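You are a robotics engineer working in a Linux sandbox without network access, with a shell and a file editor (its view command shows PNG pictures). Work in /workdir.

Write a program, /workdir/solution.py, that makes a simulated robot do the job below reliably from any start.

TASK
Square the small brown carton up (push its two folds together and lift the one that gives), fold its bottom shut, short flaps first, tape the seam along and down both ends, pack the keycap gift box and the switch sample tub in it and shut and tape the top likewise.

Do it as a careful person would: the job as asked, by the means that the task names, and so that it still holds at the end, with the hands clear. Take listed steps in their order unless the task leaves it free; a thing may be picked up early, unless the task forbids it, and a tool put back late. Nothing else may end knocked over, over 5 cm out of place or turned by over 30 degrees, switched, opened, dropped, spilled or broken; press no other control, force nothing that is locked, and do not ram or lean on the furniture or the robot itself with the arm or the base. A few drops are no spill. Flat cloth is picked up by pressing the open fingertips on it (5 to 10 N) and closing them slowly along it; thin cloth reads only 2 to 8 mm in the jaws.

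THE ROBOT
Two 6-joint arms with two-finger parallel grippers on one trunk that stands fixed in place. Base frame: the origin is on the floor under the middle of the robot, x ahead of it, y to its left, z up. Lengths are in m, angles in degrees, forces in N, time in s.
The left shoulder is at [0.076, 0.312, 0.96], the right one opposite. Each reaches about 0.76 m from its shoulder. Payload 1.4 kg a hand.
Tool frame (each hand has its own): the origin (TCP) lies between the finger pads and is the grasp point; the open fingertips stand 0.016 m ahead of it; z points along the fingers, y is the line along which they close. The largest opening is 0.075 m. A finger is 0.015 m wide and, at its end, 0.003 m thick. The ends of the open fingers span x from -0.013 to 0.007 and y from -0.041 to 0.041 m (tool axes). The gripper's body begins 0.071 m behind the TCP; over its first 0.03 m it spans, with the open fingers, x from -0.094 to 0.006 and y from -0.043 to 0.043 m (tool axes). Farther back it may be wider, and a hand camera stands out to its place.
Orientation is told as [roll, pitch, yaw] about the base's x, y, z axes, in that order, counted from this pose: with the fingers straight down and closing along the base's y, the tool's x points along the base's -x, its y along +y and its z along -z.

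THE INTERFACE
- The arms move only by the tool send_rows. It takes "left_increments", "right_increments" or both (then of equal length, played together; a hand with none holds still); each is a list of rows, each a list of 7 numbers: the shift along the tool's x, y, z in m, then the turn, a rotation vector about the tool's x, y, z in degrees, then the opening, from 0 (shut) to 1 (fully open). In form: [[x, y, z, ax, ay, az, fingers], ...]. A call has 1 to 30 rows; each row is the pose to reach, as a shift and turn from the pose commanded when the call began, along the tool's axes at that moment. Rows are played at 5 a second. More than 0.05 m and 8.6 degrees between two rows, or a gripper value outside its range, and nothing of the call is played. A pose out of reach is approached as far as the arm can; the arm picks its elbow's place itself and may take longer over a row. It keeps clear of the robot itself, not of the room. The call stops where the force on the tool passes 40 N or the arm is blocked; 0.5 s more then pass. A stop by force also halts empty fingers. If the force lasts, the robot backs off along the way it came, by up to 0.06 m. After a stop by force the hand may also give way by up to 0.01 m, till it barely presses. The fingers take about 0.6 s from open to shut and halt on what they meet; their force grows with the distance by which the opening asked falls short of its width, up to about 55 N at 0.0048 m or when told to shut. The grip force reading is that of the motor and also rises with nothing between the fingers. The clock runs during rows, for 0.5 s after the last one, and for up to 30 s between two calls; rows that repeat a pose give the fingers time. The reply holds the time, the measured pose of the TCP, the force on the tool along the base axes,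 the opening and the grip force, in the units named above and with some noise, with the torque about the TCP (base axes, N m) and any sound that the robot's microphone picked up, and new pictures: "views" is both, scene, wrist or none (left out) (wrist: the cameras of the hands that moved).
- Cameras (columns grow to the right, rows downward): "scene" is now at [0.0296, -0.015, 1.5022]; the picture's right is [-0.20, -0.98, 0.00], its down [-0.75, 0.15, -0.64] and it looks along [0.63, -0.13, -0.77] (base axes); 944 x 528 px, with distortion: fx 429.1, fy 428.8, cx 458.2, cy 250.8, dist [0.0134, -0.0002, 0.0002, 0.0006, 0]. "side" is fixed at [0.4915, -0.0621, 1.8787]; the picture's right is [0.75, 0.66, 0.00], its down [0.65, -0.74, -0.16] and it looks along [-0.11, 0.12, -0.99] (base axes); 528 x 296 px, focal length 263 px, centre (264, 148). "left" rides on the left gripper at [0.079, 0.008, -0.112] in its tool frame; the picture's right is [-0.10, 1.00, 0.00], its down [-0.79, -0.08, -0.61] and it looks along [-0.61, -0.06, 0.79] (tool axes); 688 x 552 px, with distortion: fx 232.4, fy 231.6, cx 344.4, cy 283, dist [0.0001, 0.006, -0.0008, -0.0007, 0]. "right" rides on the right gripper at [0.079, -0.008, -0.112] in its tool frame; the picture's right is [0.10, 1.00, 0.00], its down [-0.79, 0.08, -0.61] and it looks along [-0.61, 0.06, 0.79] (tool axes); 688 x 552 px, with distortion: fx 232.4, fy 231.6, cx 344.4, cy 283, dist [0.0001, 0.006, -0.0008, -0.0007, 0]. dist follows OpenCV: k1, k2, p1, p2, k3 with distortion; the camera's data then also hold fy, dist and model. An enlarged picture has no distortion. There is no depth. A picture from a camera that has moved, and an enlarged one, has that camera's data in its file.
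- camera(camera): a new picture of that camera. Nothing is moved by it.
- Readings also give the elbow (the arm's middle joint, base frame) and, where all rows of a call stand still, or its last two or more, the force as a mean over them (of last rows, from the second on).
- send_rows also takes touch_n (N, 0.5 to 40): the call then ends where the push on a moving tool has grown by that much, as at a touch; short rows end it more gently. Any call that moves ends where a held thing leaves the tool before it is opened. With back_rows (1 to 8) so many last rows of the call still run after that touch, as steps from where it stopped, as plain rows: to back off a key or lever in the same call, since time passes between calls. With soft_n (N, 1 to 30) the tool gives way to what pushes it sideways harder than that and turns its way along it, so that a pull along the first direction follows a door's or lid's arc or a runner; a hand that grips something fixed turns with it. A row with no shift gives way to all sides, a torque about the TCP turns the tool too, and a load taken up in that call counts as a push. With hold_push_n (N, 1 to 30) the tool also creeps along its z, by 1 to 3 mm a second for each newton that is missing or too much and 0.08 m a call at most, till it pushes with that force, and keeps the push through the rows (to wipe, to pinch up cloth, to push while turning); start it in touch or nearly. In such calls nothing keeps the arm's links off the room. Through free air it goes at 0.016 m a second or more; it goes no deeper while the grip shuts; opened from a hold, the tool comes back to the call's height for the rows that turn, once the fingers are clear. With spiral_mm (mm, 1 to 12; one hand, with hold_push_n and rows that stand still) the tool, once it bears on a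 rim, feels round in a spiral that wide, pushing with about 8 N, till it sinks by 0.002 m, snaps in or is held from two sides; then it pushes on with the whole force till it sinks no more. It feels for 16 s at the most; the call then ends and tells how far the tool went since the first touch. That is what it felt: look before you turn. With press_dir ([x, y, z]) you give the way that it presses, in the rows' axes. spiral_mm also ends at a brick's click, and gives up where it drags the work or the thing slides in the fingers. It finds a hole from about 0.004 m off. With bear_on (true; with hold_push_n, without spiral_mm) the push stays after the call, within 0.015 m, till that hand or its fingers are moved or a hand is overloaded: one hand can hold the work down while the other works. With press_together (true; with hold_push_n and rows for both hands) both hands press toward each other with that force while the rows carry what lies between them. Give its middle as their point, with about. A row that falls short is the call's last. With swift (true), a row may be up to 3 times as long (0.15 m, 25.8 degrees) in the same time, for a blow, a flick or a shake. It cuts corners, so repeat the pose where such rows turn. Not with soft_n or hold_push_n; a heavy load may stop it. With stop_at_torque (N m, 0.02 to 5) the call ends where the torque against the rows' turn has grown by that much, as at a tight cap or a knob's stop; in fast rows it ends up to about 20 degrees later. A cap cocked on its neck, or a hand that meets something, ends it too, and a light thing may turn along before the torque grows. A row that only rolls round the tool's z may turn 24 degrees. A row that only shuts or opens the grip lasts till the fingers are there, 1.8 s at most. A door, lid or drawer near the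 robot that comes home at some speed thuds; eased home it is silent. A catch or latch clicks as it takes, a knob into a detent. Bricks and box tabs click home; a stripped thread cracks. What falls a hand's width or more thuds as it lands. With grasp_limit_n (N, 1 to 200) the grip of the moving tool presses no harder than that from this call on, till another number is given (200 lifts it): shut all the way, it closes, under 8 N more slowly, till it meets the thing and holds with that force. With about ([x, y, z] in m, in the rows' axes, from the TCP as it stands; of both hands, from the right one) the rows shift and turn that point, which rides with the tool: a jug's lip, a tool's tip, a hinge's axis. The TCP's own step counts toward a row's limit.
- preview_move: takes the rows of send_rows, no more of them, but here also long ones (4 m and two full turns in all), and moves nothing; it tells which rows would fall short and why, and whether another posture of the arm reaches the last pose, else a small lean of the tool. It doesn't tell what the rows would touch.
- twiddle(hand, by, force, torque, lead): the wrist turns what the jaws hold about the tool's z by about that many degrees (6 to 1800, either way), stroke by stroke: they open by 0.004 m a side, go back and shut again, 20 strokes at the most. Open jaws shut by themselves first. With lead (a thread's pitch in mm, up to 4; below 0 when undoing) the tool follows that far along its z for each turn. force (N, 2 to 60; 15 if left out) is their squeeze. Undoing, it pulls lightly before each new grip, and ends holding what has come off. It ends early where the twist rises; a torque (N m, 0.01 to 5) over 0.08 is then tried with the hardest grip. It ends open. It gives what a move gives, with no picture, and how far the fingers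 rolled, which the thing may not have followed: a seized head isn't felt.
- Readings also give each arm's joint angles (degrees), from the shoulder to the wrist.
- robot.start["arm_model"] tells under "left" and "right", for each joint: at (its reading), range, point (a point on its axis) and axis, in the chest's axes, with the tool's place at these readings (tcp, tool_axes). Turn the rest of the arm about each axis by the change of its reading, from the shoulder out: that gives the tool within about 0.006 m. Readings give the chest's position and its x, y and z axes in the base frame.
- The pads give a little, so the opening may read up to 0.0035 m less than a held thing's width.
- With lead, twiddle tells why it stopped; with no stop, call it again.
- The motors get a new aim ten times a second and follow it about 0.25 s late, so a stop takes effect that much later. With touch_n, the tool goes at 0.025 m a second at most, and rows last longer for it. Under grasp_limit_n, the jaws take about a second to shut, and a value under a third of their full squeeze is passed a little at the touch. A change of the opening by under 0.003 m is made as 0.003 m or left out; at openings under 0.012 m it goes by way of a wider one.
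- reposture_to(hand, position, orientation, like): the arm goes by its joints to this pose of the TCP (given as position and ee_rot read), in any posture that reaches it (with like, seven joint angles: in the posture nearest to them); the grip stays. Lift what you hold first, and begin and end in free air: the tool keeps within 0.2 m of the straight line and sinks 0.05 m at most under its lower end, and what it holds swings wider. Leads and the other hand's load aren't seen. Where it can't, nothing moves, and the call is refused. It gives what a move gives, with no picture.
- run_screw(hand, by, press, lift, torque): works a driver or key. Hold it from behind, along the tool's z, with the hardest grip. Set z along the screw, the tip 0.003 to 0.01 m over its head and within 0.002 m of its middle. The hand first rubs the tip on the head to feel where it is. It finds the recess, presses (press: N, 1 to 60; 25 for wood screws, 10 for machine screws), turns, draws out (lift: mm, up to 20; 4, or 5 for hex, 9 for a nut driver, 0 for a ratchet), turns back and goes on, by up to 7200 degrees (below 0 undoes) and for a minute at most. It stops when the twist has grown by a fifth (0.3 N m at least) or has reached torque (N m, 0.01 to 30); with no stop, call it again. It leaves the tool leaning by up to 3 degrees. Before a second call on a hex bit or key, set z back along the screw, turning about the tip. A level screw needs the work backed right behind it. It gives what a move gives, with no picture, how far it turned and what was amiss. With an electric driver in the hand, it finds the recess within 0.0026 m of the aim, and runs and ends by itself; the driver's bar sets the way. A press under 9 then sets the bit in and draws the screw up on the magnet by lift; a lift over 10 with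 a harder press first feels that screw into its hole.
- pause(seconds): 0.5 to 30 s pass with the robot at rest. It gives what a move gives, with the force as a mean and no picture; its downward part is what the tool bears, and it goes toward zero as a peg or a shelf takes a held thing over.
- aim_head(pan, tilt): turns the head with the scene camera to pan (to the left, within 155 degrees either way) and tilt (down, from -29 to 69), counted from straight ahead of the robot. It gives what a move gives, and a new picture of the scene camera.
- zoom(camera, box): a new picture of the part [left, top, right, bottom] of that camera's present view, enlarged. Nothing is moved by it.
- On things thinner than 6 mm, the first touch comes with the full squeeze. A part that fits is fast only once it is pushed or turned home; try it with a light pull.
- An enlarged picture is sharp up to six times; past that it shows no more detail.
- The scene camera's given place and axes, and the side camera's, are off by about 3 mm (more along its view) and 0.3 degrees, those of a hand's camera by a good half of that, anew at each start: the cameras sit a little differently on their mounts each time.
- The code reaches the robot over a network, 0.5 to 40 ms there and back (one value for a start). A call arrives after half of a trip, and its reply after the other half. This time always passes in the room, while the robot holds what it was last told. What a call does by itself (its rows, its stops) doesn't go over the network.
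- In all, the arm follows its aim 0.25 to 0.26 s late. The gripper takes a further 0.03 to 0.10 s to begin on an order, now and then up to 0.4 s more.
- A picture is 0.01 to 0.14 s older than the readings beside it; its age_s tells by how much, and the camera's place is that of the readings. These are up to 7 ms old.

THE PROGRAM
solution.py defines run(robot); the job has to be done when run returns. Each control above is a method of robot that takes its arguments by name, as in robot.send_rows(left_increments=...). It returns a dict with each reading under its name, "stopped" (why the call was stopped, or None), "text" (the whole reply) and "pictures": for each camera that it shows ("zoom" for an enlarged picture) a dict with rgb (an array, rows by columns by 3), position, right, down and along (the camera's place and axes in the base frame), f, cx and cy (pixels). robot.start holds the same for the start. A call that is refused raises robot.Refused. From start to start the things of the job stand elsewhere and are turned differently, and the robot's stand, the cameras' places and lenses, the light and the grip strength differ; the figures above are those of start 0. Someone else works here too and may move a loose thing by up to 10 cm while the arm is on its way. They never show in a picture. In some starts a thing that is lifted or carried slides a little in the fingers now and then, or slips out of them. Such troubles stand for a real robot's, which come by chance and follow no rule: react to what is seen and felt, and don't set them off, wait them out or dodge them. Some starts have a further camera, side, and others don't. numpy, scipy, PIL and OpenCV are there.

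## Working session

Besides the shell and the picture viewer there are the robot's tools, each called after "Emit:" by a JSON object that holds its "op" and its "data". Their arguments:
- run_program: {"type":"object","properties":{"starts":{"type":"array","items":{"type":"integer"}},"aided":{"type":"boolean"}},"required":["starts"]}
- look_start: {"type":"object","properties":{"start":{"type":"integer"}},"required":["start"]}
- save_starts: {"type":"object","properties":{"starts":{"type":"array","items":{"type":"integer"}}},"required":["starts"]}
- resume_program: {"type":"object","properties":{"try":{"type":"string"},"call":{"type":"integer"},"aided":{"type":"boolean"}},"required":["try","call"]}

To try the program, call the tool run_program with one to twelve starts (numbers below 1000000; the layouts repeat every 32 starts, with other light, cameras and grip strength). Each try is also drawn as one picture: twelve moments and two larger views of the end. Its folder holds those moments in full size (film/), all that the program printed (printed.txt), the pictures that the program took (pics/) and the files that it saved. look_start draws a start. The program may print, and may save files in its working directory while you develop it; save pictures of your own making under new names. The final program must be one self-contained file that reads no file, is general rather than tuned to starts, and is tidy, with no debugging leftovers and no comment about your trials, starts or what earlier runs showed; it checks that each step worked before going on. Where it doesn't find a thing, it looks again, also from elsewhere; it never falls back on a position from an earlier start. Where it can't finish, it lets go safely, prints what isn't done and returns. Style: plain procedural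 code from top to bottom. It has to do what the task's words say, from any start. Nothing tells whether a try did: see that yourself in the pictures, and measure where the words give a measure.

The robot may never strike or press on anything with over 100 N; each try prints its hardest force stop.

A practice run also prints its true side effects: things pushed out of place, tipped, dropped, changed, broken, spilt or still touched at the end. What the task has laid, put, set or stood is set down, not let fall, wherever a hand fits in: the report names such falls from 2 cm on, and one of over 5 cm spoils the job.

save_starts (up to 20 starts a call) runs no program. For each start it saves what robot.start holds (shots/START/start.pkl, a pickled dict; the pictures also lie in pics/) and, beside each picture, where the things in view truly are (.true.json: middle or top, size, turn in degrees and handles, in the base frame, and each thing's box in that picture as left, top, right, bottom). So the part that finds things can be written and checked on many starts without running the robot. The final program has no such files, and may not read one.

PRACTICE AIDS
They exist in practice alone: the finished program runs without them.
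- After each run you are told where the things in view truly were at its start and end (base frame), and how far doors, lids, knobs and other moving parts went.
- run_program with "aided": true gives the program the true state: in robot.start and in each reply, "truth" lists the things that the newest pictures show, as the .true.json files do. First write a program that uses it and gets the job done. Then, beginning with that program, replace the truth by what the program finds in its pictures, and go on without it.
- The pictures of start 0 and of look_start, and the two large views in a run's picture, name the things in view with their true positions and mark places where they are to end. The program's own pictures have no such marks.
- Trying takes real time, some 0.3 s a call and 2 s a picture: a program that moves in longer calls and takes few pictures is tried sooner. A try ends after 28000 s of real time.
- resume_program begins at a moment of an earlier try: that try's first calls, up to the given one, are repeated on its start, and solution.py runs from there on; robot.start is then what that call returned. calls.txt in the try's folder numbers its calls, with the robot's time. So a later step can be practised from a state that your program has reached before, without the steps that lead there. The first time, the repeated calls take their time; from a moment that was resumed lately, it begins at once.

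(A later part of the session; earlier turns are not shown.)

```bash
cd /workdir; cat dev/st3.py dev/st4.py dev/st5.py dev/st6.py
```

```text
def upright():
    t=thing('small brown carton'); Y=rz(t['yaw']+90); th=np.radians(theta())
    return V(*t['centre'][:2],TABLE)+0.0768*Y@V(np.sin(th),-np.cos(th),0)-0.0*UP,t['yaw']+90
def onfold(h,H,inw,style,a,rho,out=0.0,F=0.0):
    """shut fingertips on the outside of a flap (hinge H, folding toward inw) that stands at angle a"""
    leans,sides,turn=style; al=np.cross(UP,inw); s,k=np.sin(np.radians(a)),np.cos(np.radians(a)); n=-k*inw+s*UP
    lean,side=(np.tan(np.radians(np.interp(a,[0,90,150],v))) for v in (leans,sides))
    z=unit(-UP+lean*inw+side*al); R=leaned(h,H+rho*(s*inw+k*UP)+out*n,frame(z,rz(turn)@-inw),14)
    tip=H+rho*(s*inw+k*UP)+(0.002+out+0.01*abs(R[:,0]@n)+0.002*abs(R[:,1]@n))*n
    return tipload(h,tip+0.003*R[:,0],R,-F*n,0)
def fold(H,inw,st,top,hold,rho,Fmax):
    on=lambda h,a,**k:onfold(h,H[h],inw[h],st[h],a,np.interp(a,[30,90],rho),**k)
    for h in HANDS: travel(h,*onfold(h,H[h],inw[h],st[h],0,0.10,0.035))
    play({h:chain(h,[onfold(h,H[h],inw[h],st[h],0,0.06,0.025)],0.02) for h in HANDS})
    print('apart',min(apart(*[spheres(h,*on(h,a)) for h in HANDS]) for a in (70,90,top)))
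    for A in np.array_split(np.linspace(-12,top,26),2):
        r=play({h:chain(h,[on(h,a,F=np.interp(a,[0,10,top],[0,1.5,Fmax])) for a in A]) for h in HANDS}); look(f'to {A[-1]:.0f}'); [show('',h) for h in HANDS]
        if r['stopped']: raise RuntimeError('stopped')
    if hold: call('pause',seconds=hold)
    a0=max(30,top-90); P={h:chain(h,[on(h,a,out=0.015*(top-a)/(top-a0)) for a in np.linspace(top,a0,10)]) for h in HANDS}
    play({h:P[h]+path(P[h][-1],(P[h][-1][0]-0.04*P[h][-1][1][:,2],*P[h][-1][1:]),0.02,5) for h in HANDS}); look('rest')
def shorts(c,yaw,zc):
    Y=rz(yaw); c=V(*c[:2],zc-0.003); st=((34,32,17),(0,0,0),0)
    fold({'left':c+0.11*Y[:,1],'right':c-0.11*Y[:,1]},{'left':-Y[:,1],'right':Y[:,1]},{'left':st,'right':st},152,10,(0.055,0.05),4)
def drag(c0,y0,c1,y1,zc,lift):
    def plan(side,beta):
        at=lambda c,y,dz=0,o=0,back=0:onflap(V(*c[:2],zc+dz)+side*0.0768*az(y),rz(y),0,beta,1,o,back=back)
        return [at(c0,y0,0,0.8,0.075),at(c0,y0,0,0.8)],[at(c0,y0,lift),*[at(c0+(c1-c0)*k,y0+(y1-y0)*k,lift) for k in (0.25,0.5,0.75,1)],at(c1,y1)],[at(c1,y1,0,0.8),at(c1,y1,0,0.8,0.09)]
    opts=[(s,b) for s in (-1,1) for b in (25,30,35,40,45)]
    score=lambda o:min(10,min(aik('left',*w[:2])[1] for part in plan(*o) for w in part))-0.1*o[1]
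    o=max(opts,key=score); print(o,score(o)); A,B,C=plan(*o)
    travel('left',*A[0]); move('left',*A[1],step=0.02); move('left',o=0,grasp_limit_n=25); show('grip','left'); look('grip')
    play({'left':chain('left',B,0.012,4)}); look('there'); play({'left':chain('left',C[:1]*3+C,0.025)}); look('free')
def longs(c,yaw,zc):
    Y=rz(yaw); c=V(*c[:2],zc+0.001)
    fold({'left':c+0.0768*Y[:,0]+0.015*Y[:,1],'right':c-0.0768*Y[:,0]-0.015*Y[:,1]},{'left':-Y[:,0],'right':Y[:,0]},{'left':((15,12,0),(40,30,0),90),'right':((18,14,0),(0,0,0),-90)},90,0,(0.055,0.044),5)
def holder(c,yaw,zc,s,up=0.0,N=0.0,p=35,o=1.0):
    Y=rz(yaw); R=Y@rz(-90)@ry(-p)@R0
    return tipload('left',V(*c[:2],zc+0.005+up)+s*Y[:,1]-0.007*R[:,0],R,-N*UP,o)
def shut(c,yaw,zc):
    tall=zc+0.075-TABLE; boxes((c+tall/2*UP,yaw,(0.08,0.115,tall/2)))
    shorts(c,yaw,zc)
    if not DRY(): c,yaw=upright()
    boxes((c+tall/2*UP,yaw,(0.08,0.115,tall/2))); travel('right',V(0.25,-0.42,1.02),rpy(0,-15,0))
    W=V(S.edge+0.155,-0.11,TABLE); drag(c,yaw,W,54,zc,0.012 if zc>0.9 else 0.002); c,yaw=(W,54) if DRY() else upright()
    boxes((c+tall/2*UP,yaw,(0.08,0.115,tall/2))); longs(c,yaw,zc); hold1(c,yaw,zc)
def hold1(c,yaw,zc):
    tall=zc+0.075-TABLE
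    if not DRY(): c,yaw=upright()
    boxes((c+(tall-0.018)/2*UP,yaw,(0.075,0.11,(tall-0.018)/2))); travel('right',V(0.3,-0.38,1.02),rpy(0,-15,0))
    travel('left',*holder(c,yaw,zc,0.07,0.065))
    play({'left':chain('left',[holder(c,yaw,zc,0.07,0.0,9)],0.006)+[holder(c,yaw,zc,0.07,0.0,9,o=o) for o in (0.9,0.75,0.6,0.5)]}); move('left',*holder(c,yaw,zc,0.07,-0.004,16,o=0.5),n=4); look('held'); show('','left')
def DRY(): return 'Fake' in str(type(S.robot))
def gunspheres():
    L=[(0.142,-0.05,n,0.013) for n in (-0.018,0.018)]+[(0.036+0.03*np.cos(a),0.009+0.03*np.sin(a),0,0.027) for a in np.arange(0,6.2,1.05)]+[(u,-0.0175,0,0.015) for u in (-0.14,-0.1)]
    return [(*(RB.T@(V(*l[:3])-GRIPB)),l[3]) for l in L]
def takegun():
    g=thing('teal tape gun'); Gm=rz(g['yaw']); c=np.array(g['centre']); p=c+Gm@V(-0.07,-0.0175,-0.003); R=Gm@rpy(0,-28,0); piv=c+Gm@ROLL
    T=max(range(20,91,5),key=lambda T:min(10,min(aik('right',piv+rz(T)@Gm@(GRIPB-ROLL)+z*UP,rz(T)@Gm@RB)[1] for z in (0,0.09)))-0.01*T); print('turn',T)
    travel('right',p+0.06*UP,R,0.6); move('right',p,step=0.02); move('right',o=0,grasp_limit_n=200); show('grip','right')
    play({'right':chain('right',[(piv+rz(a)@(p-piv)+0.003*UP,rz(a)@R) for a in np.linspace(0,T,12)]+[(piv+rz(T)@(p-piv),rz(T)@R)])})
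    move('right',o=0.6); p1,R1=S.cmd['right']; G2=rz(T)@Gm; c2=piv-G2@ROLL; p2=c2+G2@GRIPB; R2=G2@RB
    move('right',p1-0.07*R1[:,2]); S.boxes['teal tape gun']=(c2,G2,V(0.155,0.063,0.029)); travel('right',p2+0.07*UP,R2)
    pic=call('aim_head',pan=-25,tilt=52)['pictures']['scene']; gunstat(); print('expected',c2,g['yaw']+T)
    move('right',p2,step=0.015); move('right',o=0); show('gripB','right')
    move('right',p2+0.08*UP,step=0.015); show('lift','right'); S.boxes.pop('teal tape gun'); S.load['right']=gunspheres()
def tapept(c,d,top,s,gap=0.0):
    """roller's middle and the pressing direction after s along the way: 0 at the top of the first end"""
    r=0.012+gap; q=0.012*np.pi/2; L=0.227; A=V(*c[:2],top)-L/2*d; B=A+L*d
    a=np.clip(s/q,0,1)*90+np.clip((s-q-L)/q,0,1)*90; n=np.cos(np.radians(a))*d-np.sin(np.radians(a))*UP
    return A+min(s,0)*UP+np.clip(s-q,0,L)*d-max(s-2*q-L,0)*UP-r*n,n
def roll(c,d,top,s,psi,F,gap=0.0):
    r,n=tapept(c,d,top,s,gap); return gunload(r,gunframe(d,psi),F*n)
def trueroller():
    g=thing('teal tape gun'); c=np.array(g['centre']); h=unit(np.array(g['handles'][0])-c); n=(meas('right')[1]@RB.T)[:,2]; n=unit(n-h*(h@n))
    a=np.degrees(np.arctan2(-0.0167,-0.0933)); u=rotv(-a*n)@h; return c+0.142*u-0.05*np.cross(n,u),u
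def tshow2(tag,c,d,top,cam='scene'):
    pic=call('camera',camera=cam)['pictures'][cam]
    if 'Fake' in str(type(S.robot)): return pic,V(0,0,0)
    r,u=trueroller(); side=np.cross(UP,d); f=lambda p:f'{p@d*1000:.0f},{p@side*1000:.0f},{p[2]*1000:.0f}'; o=V(*c[:2],top); F=np.array(S.r['right_wrist_force']); FL=np.array(S.r['left_wrist_force'])
    print(f"[{S.n}] {tag}: roller {f(r-o)} read {f(rollerof()-o)} psi {np.degrees(np.arctan2(-u@d,-u[2])):.0f} F {f(F/1000)} moved {f(upright()[0]-c)}")
    return pic,r-rollerof()
def sidehold(c,yaw,top,style,up=0.0,N=0.0):
    s,lean,side=style; Y=rz(yaw); z=unit(-UP-np.tan(np.radians(lean))*Y[:,0]-np.tan(np.radians(side))*Y[:,1]); R=frame(z,np.cross(z,Y[:,0]))
    if R[:,0]@Y[:,1]<0: R=R@rz(180)
    return tipload('left',V(*c[:2],top+up)+0.058*Y[:,0]+s*Y[:,1],R,-N*UP,0)
def calib():
    global RB,GRIPB
    if DRY(): return
    r,u=trueroller(); p,R=meas('right'); n=(R@RB.T)[:,2]; n=unit(n-u*(u@n)); Gm=np.column_stack([u,np.cross(n,u),n])
    RB=Gm.T@R; GRIPB=Gm.T@(p-r)+ROLLER; print('calib',GRIPB,logr(RB@(rpy(0,-GB,0)@rz(180)).T))
def seam(c,yaw,zc):
    d=az(yaw+90); top=zc+0.003; o=V(*c[:2],top); Q=np.column_stack([d,np.cross(UP,d),UP]); b=np.zeros(3); X=0.1255
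    def go(x,z,psi,fx=0,fz=0,tries=1,tol=0.005):
        free=V(fx==0,1,fz==0)
        for i in range(tries):
            r=play({'right':chain('right',[gunload(o+Q@(V(x,0,z)+b),gunframe(d,psi),Q@V(fx,0,fz))],0.006,3)})
            if r['stopped'] or 'leant' in r['text']: raise RuntimeError('stop')
            e=(V(x,0,z)-Q.T@(rollerof()-o))*free; b[:]=np.clip(b+0.6*e,-0.03,0.03)*np.where(free,1,0.5)
            tshow2(f'{x} {z} {psi} {fx} {fz} b={(b*1000).round()}',c,d,top)
            if abs(e).max()<tol: break
    go(-X-0.02,-0.055,-10,tries=3); look(); calib(); go(-X-0.012,-0.055,-10,tries=2)
    go(-X,-0.055,-10,5); go(-X,-0.02,-10,5); go(-X,-0.012,-8,1.2)
    go(-X,0.014,-5,0.6,tries=4); go(-0.10,0.012,-3,0,-0.7,tries=3,tol=0.008); go(-0.085,0.012,-3,0,-6)
    go(-0.04,0.012,-3,0,-6); go(0,0.012,-3,0,-6)
    play({'left':chain('left',[holder(c,yaw,zc,0.07,0.012,0,o=0.5),holder(c,yaw,zc,0.10,0.03,0,o=0.3)],0.01)})
    st=(0.07,58,45); travel('left',*sidehold(c,yaw,top,st,0.025)); move('left',*sidehold(c,yaw,top,st,0,14),step=0.008)
    go(0.04,0.012,15,0,-6); go(0.07,0.012,35,0,-6); go(0.095,0.012,50,0,-6); go(0.105,0.012,52,0,-1.2)
    go(X+0.003,0.010,52,0,-0.6,tries=4); go(X,-0.015,52,-0.7,tries=3,tol=0.008); go(X,-0.025,52,-6); go(X,-0.055,52,-6,tries=2)
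    for psi in (42,35,28):
        go(X,-0.06,psi,-5)
        if 'snap' in S.log[-2][3]['text']: break
    go(X+0.02,-0.06,psi); go(X+0.03,-0.06,45); move('right',S.cmd['right'][0]+0.1*UP+0.02*d)
    play({'left':chain('left',[sidehold(c,yaw,top,st,0.05)],0.01)})
    travel('right',*gunload(V(0.45,-0.42,0.85),gunframe(az(120),10))); travel('left',V(0.25,0.42,1.02),rpy(0,-15,0))
    pic=look('done'); zoom_at('scene',pic,o,90)
def pin(h,P,yaw,style,gap=0.0,F=0.0,W=0.0):
    """shut fingertips on an end wall, at the axis through P"""
    sg=-1 if h=='left' else 1; Y=rz(yaw); inw=Y@V(0,sg,0); tip=P-(0.1135+gap)*inw; lean,swing,turn=style
    z=Y@ry(-swing)@rx(sg*lean)@-UP; R=frame(z,Y@V(-1,0,0))@rz(turn)
    return tipload(h,tip-(0.007 if R[:,0]@inw>0 else -0.007)*R[:,0],R,F*inw+W*UP,0)
def slide(c0,y0,c1,y1,top,N=4):
    def on(h,k,up=0,N=0):
        sg=1 if h=='left' else -1; Y=rz(y0+(y1-y0)*k); tip=V(*(c0+(c1-c0)*k)[:2],top+up)+Y@V(-0.04*(h=='right')+0.04*(h=='left'),sg*0.08,0)
        out=unit((tip-SH[h])*V(1,1,0)); R=leaned(h,tip,frame(-UP+0.3*out+0.3*Y@V(0,-sg,0),-out),14)
        return tipload(h,tip-0.005*R[:,0],R,-N*UP,0)
    for h in HANDS: travel(h,*on(h,0,0.03))
    play({h:chain(h,[on(h,0,0,N)],0.006) for h in HANDS}); look('on'); [show('on',h) for h in HANDS]
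    print('apart',min(apart(*[spheres(h,*on(h,k)) for h in HANDS]) for k in (0,0.5,1)))
    for K in np.array_split(np.linspace(0,1,25)[1:],2): play({h:[on(h,k,0,N) for k in K] for h in HANDS}); look('slid'); [show('on',h) for h in HANDS]
    play({h:chain(h,[on(h,1,0.01),on(h,1,0.04)],0.01) for h in HANDS}); look('off')
def tipover(c,yaw,p=0.055,deep=0.08,F=6):
    P0=V(*c[:2],TABLE+0.179-deep)-p*az(yaw); y1=10; R=np.hypot(0.078+p,0.179-deep)
    P2=V(S.edge+0.13,-0.03,TABLE+R+0.02); P3=V(S.edge+0.17,-0.03,TABLE+0.078+p)
    st={'left':(45,15,-30),'right':(42,30,70)}
    pl=lambda f,step=0.03,**k:play({h:chain(h,f(h),step) for h in HANDS},**k)
    for h in HANDS: travel(h,*pin(h,P0+0.02*UP,yaw,st[h],0.04))
    pl(lambda h:[pin(h,P0,yaw,st[h],0.012)],0.02); look('near'); g=0.0
    for i in range(5):
        pl(lambda h:[pin(h,P0,yaw,st[h],g,F=F)],0.005)
        e=np.mean([(meas(h)[0]-pin(h,P0,yaw,st[h],g)[0])@az(yaw+(90 if h=='left' else -90)) for h in HANDS]); g+=e; print('gap',g,e); [show('held',h) for h in HANDS]
        if e>-0.002: break
    look('held'); [look('',h) for h in HANDS]; H=lambda h,P,y:pin(h,P,y,st[h],g,F=F,W=0.45)
    def line2(Pa,ya,Pb,yb,n):
        play({h:[H(h,Pa+(Pb-Pa)*k,ya+(yb-ya)*k) for k in np.linspace(0,1,n+1)[1:]] for h in HANDS}); look(f'{Pb.round(3)}')
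    for a,b in ((0,0.4),(0.4,0.6),(0.6,0.8),(0.8,1)): line2(P0+(P2-P0)*a,yaw+(y1-yaw)*a,P0+(P2-P0)*b,yaw+(y1-yaw)*b,8)
    call('pause',seconds=2); look('wait'); [show('up',h) for h in HANDS]; [look('',h) for h in HANDS]
    line2(P2,y1,P3,y1,12); [show('down',h) for h in HANDS]
    pl(lambda h:[pin(h,P3,y1,st[h],0.012)],0.006); pl(lambda h:[pin(h,P3+0.03*UP,y1,st[h],0.05)]); look('free')
def parkgun(c2,yaw):
    G2=rz(yaw); p2=c2+G2@V(-0.045,-0.0175,0.0); R2=G2@rpy(0,-GB,0)@rz(180); S.boxes.pop('teal tape gun',0)
    L=lambda dz:(*loaded('right',p2+dz*UP,R2,[(GUNW*UP*(dz>0),c2+G2@GUNC)]),0)
    travel('right',*L(0.08)); move('right',*L(0.012),step=0.015); move('right',*L(0),step=0.004); show('down','right')
    move('right',o=0.6); move('right',p2-0.08*R2[:,2]); S.load['right']=None; S.boxes['teal tape gun']=(c2,G2,V(0.155,0.063,0.029)); look(); gunstat()
```

```bash
cd /workdir; cat dev/lib0.py; cat dev/mk.sh dev/go.sh; cat dev/e10.py
```

```text
import numpy as np, cv2, pickle, json, time
from scipy.spatial.transform import Rotation as Rot
np.set_printoptions(precision=4, suppress=True, linewidth=200)
R0 = np.diag([-1., 1., -1.])
HANDS = ('left', 'right')
def rotv(v): return Rot.from_rotvec(np.asarray(v, float), degrees=True).as_matrix()
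def rx(a): return rotv([a,0,0])
def ry(a): return rotv([0,a,0])
def rz(a): return rotv([0,0,a])
def rpy(r,p,y): return rz(y)@ry(p)@rx(r)@R0
def to_rpy(R): return Rot.from_matrix(R@R0.T).as_euler('xyz', degrees=True)
def logr(R): return Rot.from_matrix(R).as_rotvec(degrees=True)
def unit(v): v=np.asarray(v,float); return v/np.linalg.norm(v)
def V(*a): return np.array(a,float)
def frame(z, x):
    z=unit(z); x=np.asarray(x,float); x=unit(x-z*(x@z)); return np.column_stack([x,np.cross(z,x),z])
class G: pass
S = G()
def fk(m, q, chest=V(0,0,0.96), links=False):
    R=np.eye(3); t=np.zeros(3); pts=[]; axes=[]
    for i in range(7):
        p=np.array(m['point'][i]); a=np.array(m['axis'][i])
        pts.append(R@p+t+chest); axes.append(R@a)
        if i==2: continue
        Ri=rotv(unit(a)*(q[i]-m['at'][i]))
        t=R@(p-Ri@p)+t; R=R@Ri
    Rt=Rot.from_matrix(np.array(m['tool_axes']).T).as_matrix()
    P=R@np.array(m['tcp'])+t+chest
    if links: return P,R@Rt,np.array(pts),np.array(axes)
    return P,R@Rt
def ik(m,p,R,q0=None,it=60):
    q=np.array(m['at'] if q0 is None else q0,float); lo,hi=np.array(m['range']).T
    for k in range(it):
        P,Q,pts,ax=fk(m,q,links=True)
        e=np.r_[p-P,np.radians(logr(R@Q.T))*0.2]
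        if np.linalg.norm(e)<1e-5: break
        J=np.vstack([np.cross(ax,P-pts).T,ax.T*0.2])
        d=np.degrees(J.T@np.linalg.solve(J@J.T+1e-4*np.eye(6),e))
        d*=min(1,25/max(abs(d).max(),1e-9))
        q=np.clip(q+d,lo,hi)
    P,Q=fk(m,q)
    return q,np.linalg.norm(p-P),np.linalg.norm(logr(R@Q.T))
def init(robot):
    S.robot=robot; S.r=robot.start; S.log=[]; S.n=0
    S.model=robot.start.get('arm_model')
    S.cmd={h:meas(h) for h in HANDS}; S.open={h:min(1,S.r[h+'_opening']/0.075) for h in HANDS}
    S.truth=robot.start.get('truth')
def meas(h): return np.array(S.r[h+'_position']), rpy(*S.r[h+'_ee_rot'])
def call(name, **kw):
    t0=time.time()
    r=getattr(S.robot,name)(**kw); S.n+=1
    if 'left_position' in r: S.r=r
    if r.get('truth'): S.truth=r['truth']; KNOWN.update({t['name']:t for t in S.truth})
    S.log.append((S.n,name,kw,{k:v for k,v in r.items() if k!='pictures'},time.time()-t0))
    return r
def save(): pickle.dump(S.log,open('log.pkl','wb'))
def show(tag,h):
    p,R=meas(h); c,C=S.cmd[h]
    f=lambda v,n=0:','.join(f'{x:.{n}f}' for x in v)
    print(f"[{S.n}] {tag} {h[0]} p={f(p*1000)} d={f((p-c)*1000,1)} dR={f(logr(R@C.T))} F={f(S.r[h+'_wrist_force'])} o={S.r[h+'_opening']*1000:.1f}"+(f" STOP {S.r['stopped']}" if S.r['stopped'] else ''))
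def path(a,b,step,turn,n=None):
    (p0,Q0,o0),(p1,Q1,o1)=a,b
    w=logr(Q1@Q0.T)
    n=n or max(1,int(np.ceil(max(np.linalg.norm(p1-p0)/step,np.linalg.norm(w)/turn)-1e-9)))
    return [(p0+(p1-p0)*k/n,rotv(w*k/n)@Q0,o0+(o1-o0)*k/n) for k in range(1,n+1)]
def play(paths, **kw):
    n=max(len(v) for v in paths.values())
    paths={h:v+[v[-1]]*(n-len(v)) for h,v in paths.items()}
    for i in range(0,n,30):
        a={}
        for h,v in paths.items():
            c,C=S.cmd[h]
            a[h+'_increments']=[[*map(float,C.T@(p-c)),*map(float,logr(C.T@R)),float(np.clip(o,0,1))] for p,R,o in v[i:i+30]]
        k2=dict(kw)
        if i+30<n: k2.pop('views',None)
        r=call('send_rows',**a,**k2)
        for h,v in paths.items():
            p,R,o=v[i:i+30][-1]; S.cmd[h]=(p,R); S.open[h]=o
        if r['stopped']:
            for h in paths: S.cmd[h]=meas(h)
            break
    return r
def line(h,p=None,R=None,o=None,step=0.03,turn=7,n=None):
    c,C=S.cmd[h]
    return path((c,C,S.open[h]),(c if p is None else np.array(p,float),C if R is None else R,S.open[h] if o is None else o),step,turn,n)
def move(h,p=None,R=None,o=None,step=0.03,turn=7,n=None,hold=0,**kw):
    P=line(h,p,R,o,step,turn,n)
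    return play({h:P+[P[-1]]*hold},**kw)
def thing(name):
    for t in S.truth:
        if t['name']==name: return t
    return KNOWN.get(name)
KNOWN={}
def project(pic,P):
    P=np.asarray(P,float)-pic['position']
    x=P@pic['right']/(P@pic['along']); y=P@pic['down']/(P@pic['along'])
    if 'dist' in pic and pic['dist'] is not None:
        k1,k2,p1,p2,k3=pic['dist']; r2=x*x+y*y; g=1+k1*r2+k2*r2*r2+k3*r2**3
        x,y=x*g+2*p1*x*y+p2*(r2+2*x*x),y*g+p1*(r2+2*y*y)+2*p2*x*y
    return np.stack([pic['cx']+pic['f']*x,pic['cy']+pic.get('fy',pic['f'])*y],-1)
def ray(pic,uv):
    uv=np.asarray(uv,float); x0=(uv[...,0]-pic['cx'])/pic['f']; y0=(uv[...,1]-pic['cy'])/pic.get('fy',pic['f']); x,y=x0,y0
    if 'dist' in pic and pic['dist'] is not None:
        k1,k2,p1,p2,k3=pic['dist']
        for _ in range(8):
            r2=x*x+y*y; g=1+k1*r2+k2*r2*r2+k3*r2**3
            x,y=(x0-2*p1*x*y-p2*(r2+2*x*x))/g,(y0-p1*(r2+2*y*y)-2*p2*x*y)/g
    return x[...,None]*np.array(pic['right'])+y[...,None]*np.array(pic['down'])+np.array(pic['along'])
def onz(pic,uv,z):
    d=ray(pic,uv); p=np.array(pic['position']); return p+d*((z-p[2])/d[...,2])[...,None]
def loadpic(base):
    d=json.load(open(base+'.json')); d={k:(np.array(v) if isinstance(v,list) else v) for k,v in d.items()}
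    d['rgb']=cv2.imread(base+'.png')[:,:,::-1].copy(); return d
def reach(h,P,verbose=True):
    q=np.array(S.r[h+'_joint angles']); worst=0
    for i,(p,R,o) in enumerate(P):
        q,e,a=ik(S.model[h],p,R,q)
        if e>0.002 or a>1:
            if verbose: print('UNREACH',h,i,len(P),p,to_rpy(R).round(),q.round(),round(e,4),round(a,1))
            return False
    return True
_play=play
def play(paths,**kw):
    for h,P in paths.items(): reach(h,P)
    r=_play(paths,**kw)
    for l in [l for l in r['text'].split('\n') if 'stops so far' not in l]:
        if not any(l.startswith(k) for k in ('t:','left_','right_','chest','head pan','right joints','left joints')): print('   >>',l[:300])
    for h in paths:
        if h+' hand out of reach' in r['text']: S.cmd[h]=meas(h)
    return r
def zoom_at(cam,pic,P,half):
    u=project(pic,P); H,W=pic['rgb'].shape[:2]; hy=half*H/W
    x=np.clip(u[0],half,W-half); y=np.clip(u[1],hy,H-hy)
    return call('zoom',camera=cam,box=[float(x-half),float(y-hy),float(x+half),float(y+hy)])['pictures']['zoom']
TABLE=0.74; UP=V(0,0,1)
def tcp(tip,R): return np.array(tip)-0.016*R[:,2]
def tipof(h): p,R=meas(h); return p+0.016*R[:,2]
def status(tag=''):
    c=thing('small brown carton'); s=f"[{S.n}] {tag} C={','.join(str(round(x*1000)) for x in c['centre'])} y{c['yaw']:.0f} t{c['tilt']}" if c else tag
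    for t in sorted(S.truth,key=lambda t:t['name'].split()[::-1]):
        if 'moves' in t and (abs(t['now'])>0.5): s+=' '+''.join(w[0].upper() if i==0 else w[0] for i,w in enumerate(t['name'].split()[3:])).replace('Bbf','Kbf').replace('Btf','Ktf').replace('Bw','Kw')+f"={t['now']:.1f}"
    print(s)
def look(tag='',cam='scene'):
    r=call('camera',camera=cam); status(tag); return r['pictures'][cam]
def both(PL,PR,**kw): return play({'left':PL,'right':PR},**kw)
def chain(h,poses,step=0.03,turn=7):
    c,C=S.cmd[h]; a=(c,C,S.open[h]); P=[]
    for b in poses:
        b=(np.array(b[0],float),b[1],a[2] if len(b)<3 or b[2] is None else b[2]); P+=path(a,b,step,turn); a=b
    return P
SH={'left':V(0.06,0.3,0.96),'right':V(0.06,-0.3,0.96)}
LO=V(-148,-88,2,-88,2,-118); HI=V(173,118,175,88,178,118)
def aik(h,p,R,pts=False):
    """joint angles (6) and the least margin to a joint's end in degrees"""
    w=np.asarray(p)-0.1664*R[:,2]-0.044*R[:,0]-SH[h]
    az=np.arctan2(w[1],w[0]); A=rz(np.degrees(az)); Q=A.T@R; z=Q[:,2]
    side=np.arcsin(np.clip(z[1],-1,1)); ph=np.arctan2(-z[2],z[0])
    if ph<-2.0: ph+=2*np.pi
    a=np.hypot(w[0],w[1])-0.074*np.cos(ph)-0.02; b=w[2]+0.074*np.sin(ph)
    l1,l2=0.264,0.2522; d=np.hypot(a,b); over=max(0,d-(l1+l2-1e-4)); d=np.clip(d,0.02,l1+l2-1e-4)
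    th=np.arctan2(b,a)+np.arccos(np.clip((l1*l1+d*d-l2*l2)/(2*l1*d),-1,1))
    inner=np.degrees(np.arccos((l1*l1+l2*l2-d*d)/(2*l1*l2)))
    q2=90-np.degrees(th); q4=193.76-inner; q5=np.degrees(ph)-q2-q4+90
    B=ry(np.degrees(ph))@rz(np.degrees(side)); x=B.T@Q[:,0]; roll=np.degrees(np.arctan2(x[1],-x[2]))
    s=1 if h=='right' else -1
    q=V(s*np.degrees(az),q2,q4,q5,90-s*np.degrees(side),s*roll)
    m=min((q-LO).min(),(HI-q).min(),q4-20)-over*1000
    if not pts: return q,m
    s0=SH[h]+A@V(0.02,0,0); el=s0+A@V(l1*np.cos(th),0,l1*np.sin(th)); j5=s0+A@V(a,0,b)
    return q,m,np.array([s0,el,j5,w+SH[h]])
def reach(h,P,verbose=True):
    for i,(p,R,o) in enumerate(P):
        q,m=aik(h,p,R)
        if m<0:
            if verbose: print('UNREACH',h,i,len(P),p,to_rpy(R).round(),q.round()); raise RuntimeError('unreachable')
            return False
    return True
ROLLER=V(0.142,-0.050,0); GRIP=V(-0.075,-0.0175,-0.008); GA=25
def gunframe(d,psi):
    d=unit(d); s,c=np.sin(np.radians(psi)),np.cos(np.radians(psi))
    u=-s*d-c*UP; v=-c*d+s*UP
    return np.column_stack([u,v,np.cross(u,v)])
def gunpose(roller,Gm): return (np.array(roller)+Gm@(GRIP-ROLLER), Gm@rpy(0,-GA,0), 0)
def gunstat(tag=''):
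    g=thing('teal tape gun'); print(tag,'gun',g and (g['centre'],g['yaw'],g['tilt'],g.get('handles')), [t for t in S.truth if 'tape' in t['name'] and t['name']!='teal tape gun'])
GB=20; GRIPB=V(-0.045,-0.0175,0.0); RB=rpy(0,-GB,0)@rz(180); ROLL=V(0.036,0.009,0)
def gunpose(roller,Gm): return (np.array(roller)+Gm@(GRIPB-ROLLER), Gm@RB, 0)
def az(a): return V(np.cos(np.radians(a)),np.sin(np.radians(a)),0)
def afk(h,q):
    s=1 if h=='right' else -1
    th=np.radians(90-q[1]); fo=th-np.radians(q[2]-13.76); ph=q[1]+q[2]+q[3]-90; A=rz(s*q[0])
    w=V(0.02+0.264*np.cos(th)+0.2522*np.cos(fo),0,0.264*np.sin(th)+0.2522*np.sin(fo))+ry(ph)@V(0.074,0,0)
    B=A@ry(ph)@rz(s*(90-q[4])); ro=np.radians(s*q[5]); R=frame(B[:,0],B@V(0,np.sin(ro),-np.cos(ro)))
    return SH[h]+A@w+0.1664*R[:,2]+0.044*R[:,0],R
def jchain(h,poses,step=0.035,turn=7.5):
    c,C=S.cmd[h]; q0=aik(h,c,C)[0]; o0=S.open[h]; P=[]
    for b in poses:
        q1=aik(h,b[0],b[1])[0]; o1=o0 if len(b)<3 or b[2] is None else b[2]; n=1
        while True:
            W=[afk(h,q0+(q1-q0)*k/n) for k in range(n+1)]
            if all(np.linalg.norm(a[0]-b_[0])<=step and np.linalg.norm(logr(a[1]@b_[1].T))<=turn for a,b_ in zip(W,W[1:])): break
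            n+=1
        P+=[(p,R,o0+(o1-o0)*k/n) for k,(p,R) in enumerate(W)][1:]; q0,o0=q1,o1
    return P
def rollerof():
    p,R=meas('right'); Gm=R@RB.T; return p-Gm@(GRIPB-ROLLER)
def gshow(tag):
    p,R=meas('right'); c,C=S.cmd['right']; rc=c-C@RB.T@(GRIPB-ROLLER); r=rollerof(); f=lambda v,n=0:','.join(f'{x:.{n}f}' for x in v)
    print(f"[{S.n}] {tag} roller={f(r*1000)} d={f((r-rc)*1000,1)} dR={f(logr(R@C.T),1)} F={f(S.r['right_wrist_force'])} T={f(S.r['right_torque'],2)} o={S.r['right_opening']*1000:.1f}"+(f" STOP {S.r['stopped']}" if S.r['stopped'] else ''))
KJ=V(4.5,4,4,0.18,0.19,0.18)
def jac(h,q):
    p0,Q0=afk(h,q); J=np.zeros((6,6))
    for i in range(6):
        d=np.zeros(6); d[i]=0.01; p,R=afk(h,q+d); J[:3,i]=(p-p0)/np.radians(0.01); J[3:,i]=logr(R@Q0.T)/0.01
    return J
def loaded(h,p,R,forces):
    """pose to command so that the hand stands at p,R while exerting forces [(F,point)]"""
    q=aik(h,p,R)[0]; W=np.zeros(6)
    for F,at in forces: W+=np.r_[F,np.cross(at-p,F)]
    return afk(h,q+jac(h,q).T@W/KJ)
GUNW=3.6; GUNC=V(0.035,-0.003,0)
def gunload(roller,Gm,F=V(0,0,0)):
    p,R,_=gunpose(roller,Gm); return (*loaded('right',p,R,[(GUNW*UP,roller+Gm@(GUNC-ROLLER)),(np.array(F,float),roller)]),0)
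def gat(tag,roller,Gm):
    p,R=meas('right'); r=rollerof(); f=lambda v,n=0:','.join(f'{x:.{n}f}' for x in v)
    print(f"[{S.n}] {tag} roller={f(r*1000)} d={f((r-roller)*1000,1)} dR={f(logr(R@(Gm@RB).T),1)} F={f(S.r['right_wrist_force'])} o={S.r['right_opening']*1000:.1f}"+(f" STOP {S.r['stopped']}" if S.r['stopped'] else ''))
_init=init
def init(robot):
    _init(robot)
    KNOWN.update(globals().get('KNOWN0',{}))
    if 'RESUME' in globals(): S.cmd={h:(np.array(RESUME[h][0]),rotv(RESUME[h][1])) for h in HANDS}; S.open={h:RESUME[h][2] for h in HANDS}
def tipload(h,tip,R,F=(0,0,0),o=0):
    return (*loaded(h,tcp(tip,R),R,[(np.array(F,float),np.array(tip))]),o)
def tshow(tag,A,ex):
    s=f'[{S.n}] {tag}'
    for h in HANDS:
        t=tipof(h)-A; s+=f" {h[0]}: s={t@ex*1000:.1f} z={t[2]*1000:.1f} rpy={to_rpy(meas(h)[1]).round()} F={np.array(S.r[h+'_wrist_force'])@ex:.0f},{S.r[h+'_wrist_force'][2]:.0f}"
    print(s)
def rx(a): c,s=np.cos(np.radians(a)),np.sin(np.radians(a)); return np.array([[1,0,0],[0,c,-s],[0,s,c]])
def ry(a): c,s=np.cos(np.radians(a)),np.sin(np.radians(a)); return np.array([[c,0,s],[0,1,0],[-s,0,c]])
def rz(a): c,s=np.cos(np.radians(a)),np.sin(np.radians(a)); return np.array([[c,-s,0],[s,c,0],[0,0,1]])
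def spheres(h,p,R,o=1,load=None):
    w=0.0375*o; L=[(-0.003,s*(w+0.0015),0.014,0.002) for s in (-1,1)]
    for s in (-1,1):
        for k in (0.3,0.6,1.0):
            y=s*min(0.043,w+0.003+0.02*k); L+=[(0.006,y,0.016-0.087*k,0.0),(-0.013-0.081*k,y,0.016-0.087*k,0.0)]
        L+=[(x,s*0.035,-0.086,0.018) for x in (-0.008,-0.044,-0.08)]
    L=np.array(L+[(-0.044,0,-0.125,0.036),(0.085,0,-0.118,0.02),(0.055,0,-0.125,0.01),(0.025,0,-0.132,0.01)]+(load or [])); q,m,(sh,el,j4,j5)=aik(h,p,R,True)
    f=unit(j4-el); s=az(90+q[0]*(1 if h=='right' else -1)); bend=el+0.06*(0.238*f+0.971*np.cross(f,s)); top=np.cross(unit(j5-j4),s)
    arm=[(*j5,0.042),(*(j5+0.05*top),0.04),(*j4,0.045),(*el,0.055),(*bend,0.045)]+[(*(bend+(j4-bend)*k/6),0.04) for k in range(1,6)]+[(*(el+(sh-el)*k/6),0.042) for k in range(1,7)]
    return np.vstack([np.c_[p+L[:,:3]@R.T,L[:,3]],arm])
def boxd(P,c,Q,half):
    d=np.abs((P[:,:3]-c)@Q)-half
    return np.linalg.norm(np.maximum(d,0),axis=1)+np.minimum(d.max(1),0)-P[:,3]
def apart(P,Q): return (np.linalg.norm(P[:,None,:3]-Q[None,:,:3],axis=2)-P[:,None,3]-Q[None,:,3]).min()
S.edge=0.28; S.boxes={}; S.load={'left':None,'right':None}
def room(P,skip=()):
    B=[(V(S.edge+0.5,0,0.7),np.eye(3),V(0.5,2,0.04)),(V(S.edge+0.47,0,0.87),np.eye(3),V(0.09,2,0.135)),(V(S.edge+0.45,0,0.77),np.eye(3),V(0.105,2,0.04)),(V(0,0,0.85),np.eye(3),V(0.155,0.41,0.043)),(V(-0.042,0,1.3),np.eye(3),V(0.032,0.032,0.4))]
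    return min(boxd(P[:-3],*b).min() for b in B+[b for k,b in S.boxes.items() if k not in skip])
def other(h): return 'left' if h=='right' else 'right'
def travel(h,p,R,o=None,step=0.04,turn=8):
    o0=S.open[h]; o=o0 if o is None else o; g=other(h); O=spheres(g,*S.cmd[g],S.open[g],S.load[g])
    def clear(q): P=spheres(h,*afk(h,q),max(o,o0),S.load[h]); return min(room(P),apart(P,O)-0.02)
    qa,qb=aik(h,*S.cmd[h])[0],aik(h,p,R)[0]; ca,cb=clear(qa),clear(qb); pa=S.cmd[h][0]
    def ok(q0,q1):
        n=int(abs(q1-q0).max()/4)+2
        for k in np.linspace(0,1,n)[1:]:
            q=q0+(q1-q0)*k; t=afk(h,q)[0]
            if clear(q)<min(0.03,ca-0.003+0.15*np.linalg.norm(t-pa),cb-0.003+0.15*np.linalg.norm(t-p)): return False
        return True
    way=[qb] if ok(qa,qb) else None; rng=np.random.default_rng(0); lo,hi=LO+6,HI-6; lo[2]=26
    def near(q,k): return np.clip(q+k*(V(0,-18,4,0,0,0)+rng.normal(size=6)*V(10,12,15,15,12,8)),lo,hi)
    A,B=[qa],[qb]
    for i in range(200):
        if way: break
        a,b=near(qa,0.3+i*0.02),near(qb,0.3+i*0.02)
        if ok(qa,a):
            A.append(a); way=next(([a,x,qb] for x in B[:8] if ok(a,x)),None)
        if not way and ok(b,qb):
            B.append(b); way=next(([x,b,qb] for x in A[:8] if ok(x,b)),None)
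    if not way: raise RuntimeError(f'no way for {h} {ca} {cb}')
    P=jchain(h,[afk(h,q) for q in way],step,turn)
    return play({h:[(a,b,o0+(o-o0)*min(1,(k+1)/3)) for k,(a,b,_) in enumerate(P)]})
def boxes(carton):
    """obstacles from the true state; carton: (centre, yaw, half sizes)"""
    S.boxes['carton']=(np.array(carton[0]),rz(carton[1]),V(*carton[2]))
    for n in ('keycap gift box','switch sample tub','teal tape gun'):
        t=thing(n)
        if t and t['centre'][2]<0.8: S.boxes[n]=(np.array(t['centre']),rz(t['yaw']),np.array(t['size'])/2)
def leaned(h,tip,R,spare=8):
    """R, leant away from the shoulder by as little as brings the fingertips within reach"""
    a=unit(np.cross(tip-SH[h],UP)); ok=lambda k:(lambda q:q[2]>20+spare and q[3]<88-spare/2)(aik(h,tcp(tip,rotv(a*k)@R),rotv(a*k)@R)[0])
    if ok(0): return R
    lo,hi=0,60
    for _ in range(8):
        k=(lo+hi)/2; lo,hi=(lo,k) if ok(k) else (k,hi)
    return rotv(a*hi)@R
#!/bin/bash
# usage: mk.sh file1 file2 ... -> solution.py
cd /workdir/dev; cat "$@" > ../solution.py; python3 -m py_compile ../solution.py
#!/bin/bash
# go.sh eN.py START | go.sh eN.py RUN CALL
cd /workdir/dev; ./mk.sh lib0.py $1; [ -n "$3" ] && python3 res.py $2 $3; python3 dry.py $2 $3
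def run(robot):
    init(robot)
    try:
        t=thing('small brown carton'); Y=rz(t['yaw']+90); cc=V(*t['centre'][:2],0.748)+Y@V(0,-0.075,0)
        l=[x for x in S.truth if 'leaflet' in x['name']]; S.edge=min((0.23,0.28,0.33),key=lambda e:abs(e+0.441-l[0]['centre'][0])) if l else 0.23
        print('edge',S.edge); boxes((cc,t['yaw']+90,(0.13,0.19,0.01)))
        corners=np.array([cc+Y@V(a*0.125,b*0.185,0) for a in (-1,0,1) for b in (-1,-0.5,0,0.5,1)])
        park={'left':(V(0.2,0.5,1.02),rpy(0,-10,20)),'right':(V(0.2,-0.52,1.02),rpy(0,-10,-20))}
        for h in HANDS: travel(h,*park[h])
        pic=call('aim_head',pan=float(np.degrees(np.arctan2(cc[1],cc[0]))),tilt=58)['pictures']['scene']; zoom_at('scene',pic,cc,pic['f']*0.42)
        rng=np.random.default_rng(1)
        for h in HANDS:
            sg=1 if h=='left' else -1; C=[]
            while len(C)<60:
                p=V(rng.uniform(0.25,0.5),cc[1]+rng.uniform(-0.25,0.25),rng.uniform(0.80,1.0)); a=np.degrees(np.arctan2(*(p-SH[h])[1::-1]))
                R=rz(a)@ry(-rng.uniform(-10,45))@rx(rng.uniform(-45,45))@R0@rz(rng.uniform(-100,100)); q,m=aik(h,p,R)
                if m<8 or room(spheres(h,p,R))<0.04 or apart(spheres(h,p,R),spheres(other(h),*park[other(h)]))<0.06: continue
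                X=(corners-p)@R-V(0.079,0.008*sg,-0.112); z=X@V(-0.61,-0.06*sg,0.79); u=X@V(-0.1*sg,1,0)/z*232+344; v=X@V(-0.79,-0.08*sg,-0.61)/z*232+283
                ok=(z>0.05)&(u>5)&(u<683)&(v>5)&(v<545)&~((v>250)&(abs(u-344)<np.interp(v,[250,350],[80,190])))
                if ok.sum()>=10: C.append((q,p,R))
            ch=[C[0]]
            while len(ch)<14: ch.append(max(C,key=lambda c:min(np.linalg.norm((c[0]-d[0])*V(2,1.5,1.5,1,1,0.6)) for d in ch)))
            cur=aik(h,*S.cmd[h])[0]
            while ch:
                i=min(range(len(ch)),key=lambda i:abs(ch[i][0]-cur).max()); cur,p,R=ch.pop(i)
                travel(h,p,R,1); call('camera',camera=h)
            travel(h,*park[h])
    finally:
        save()
```

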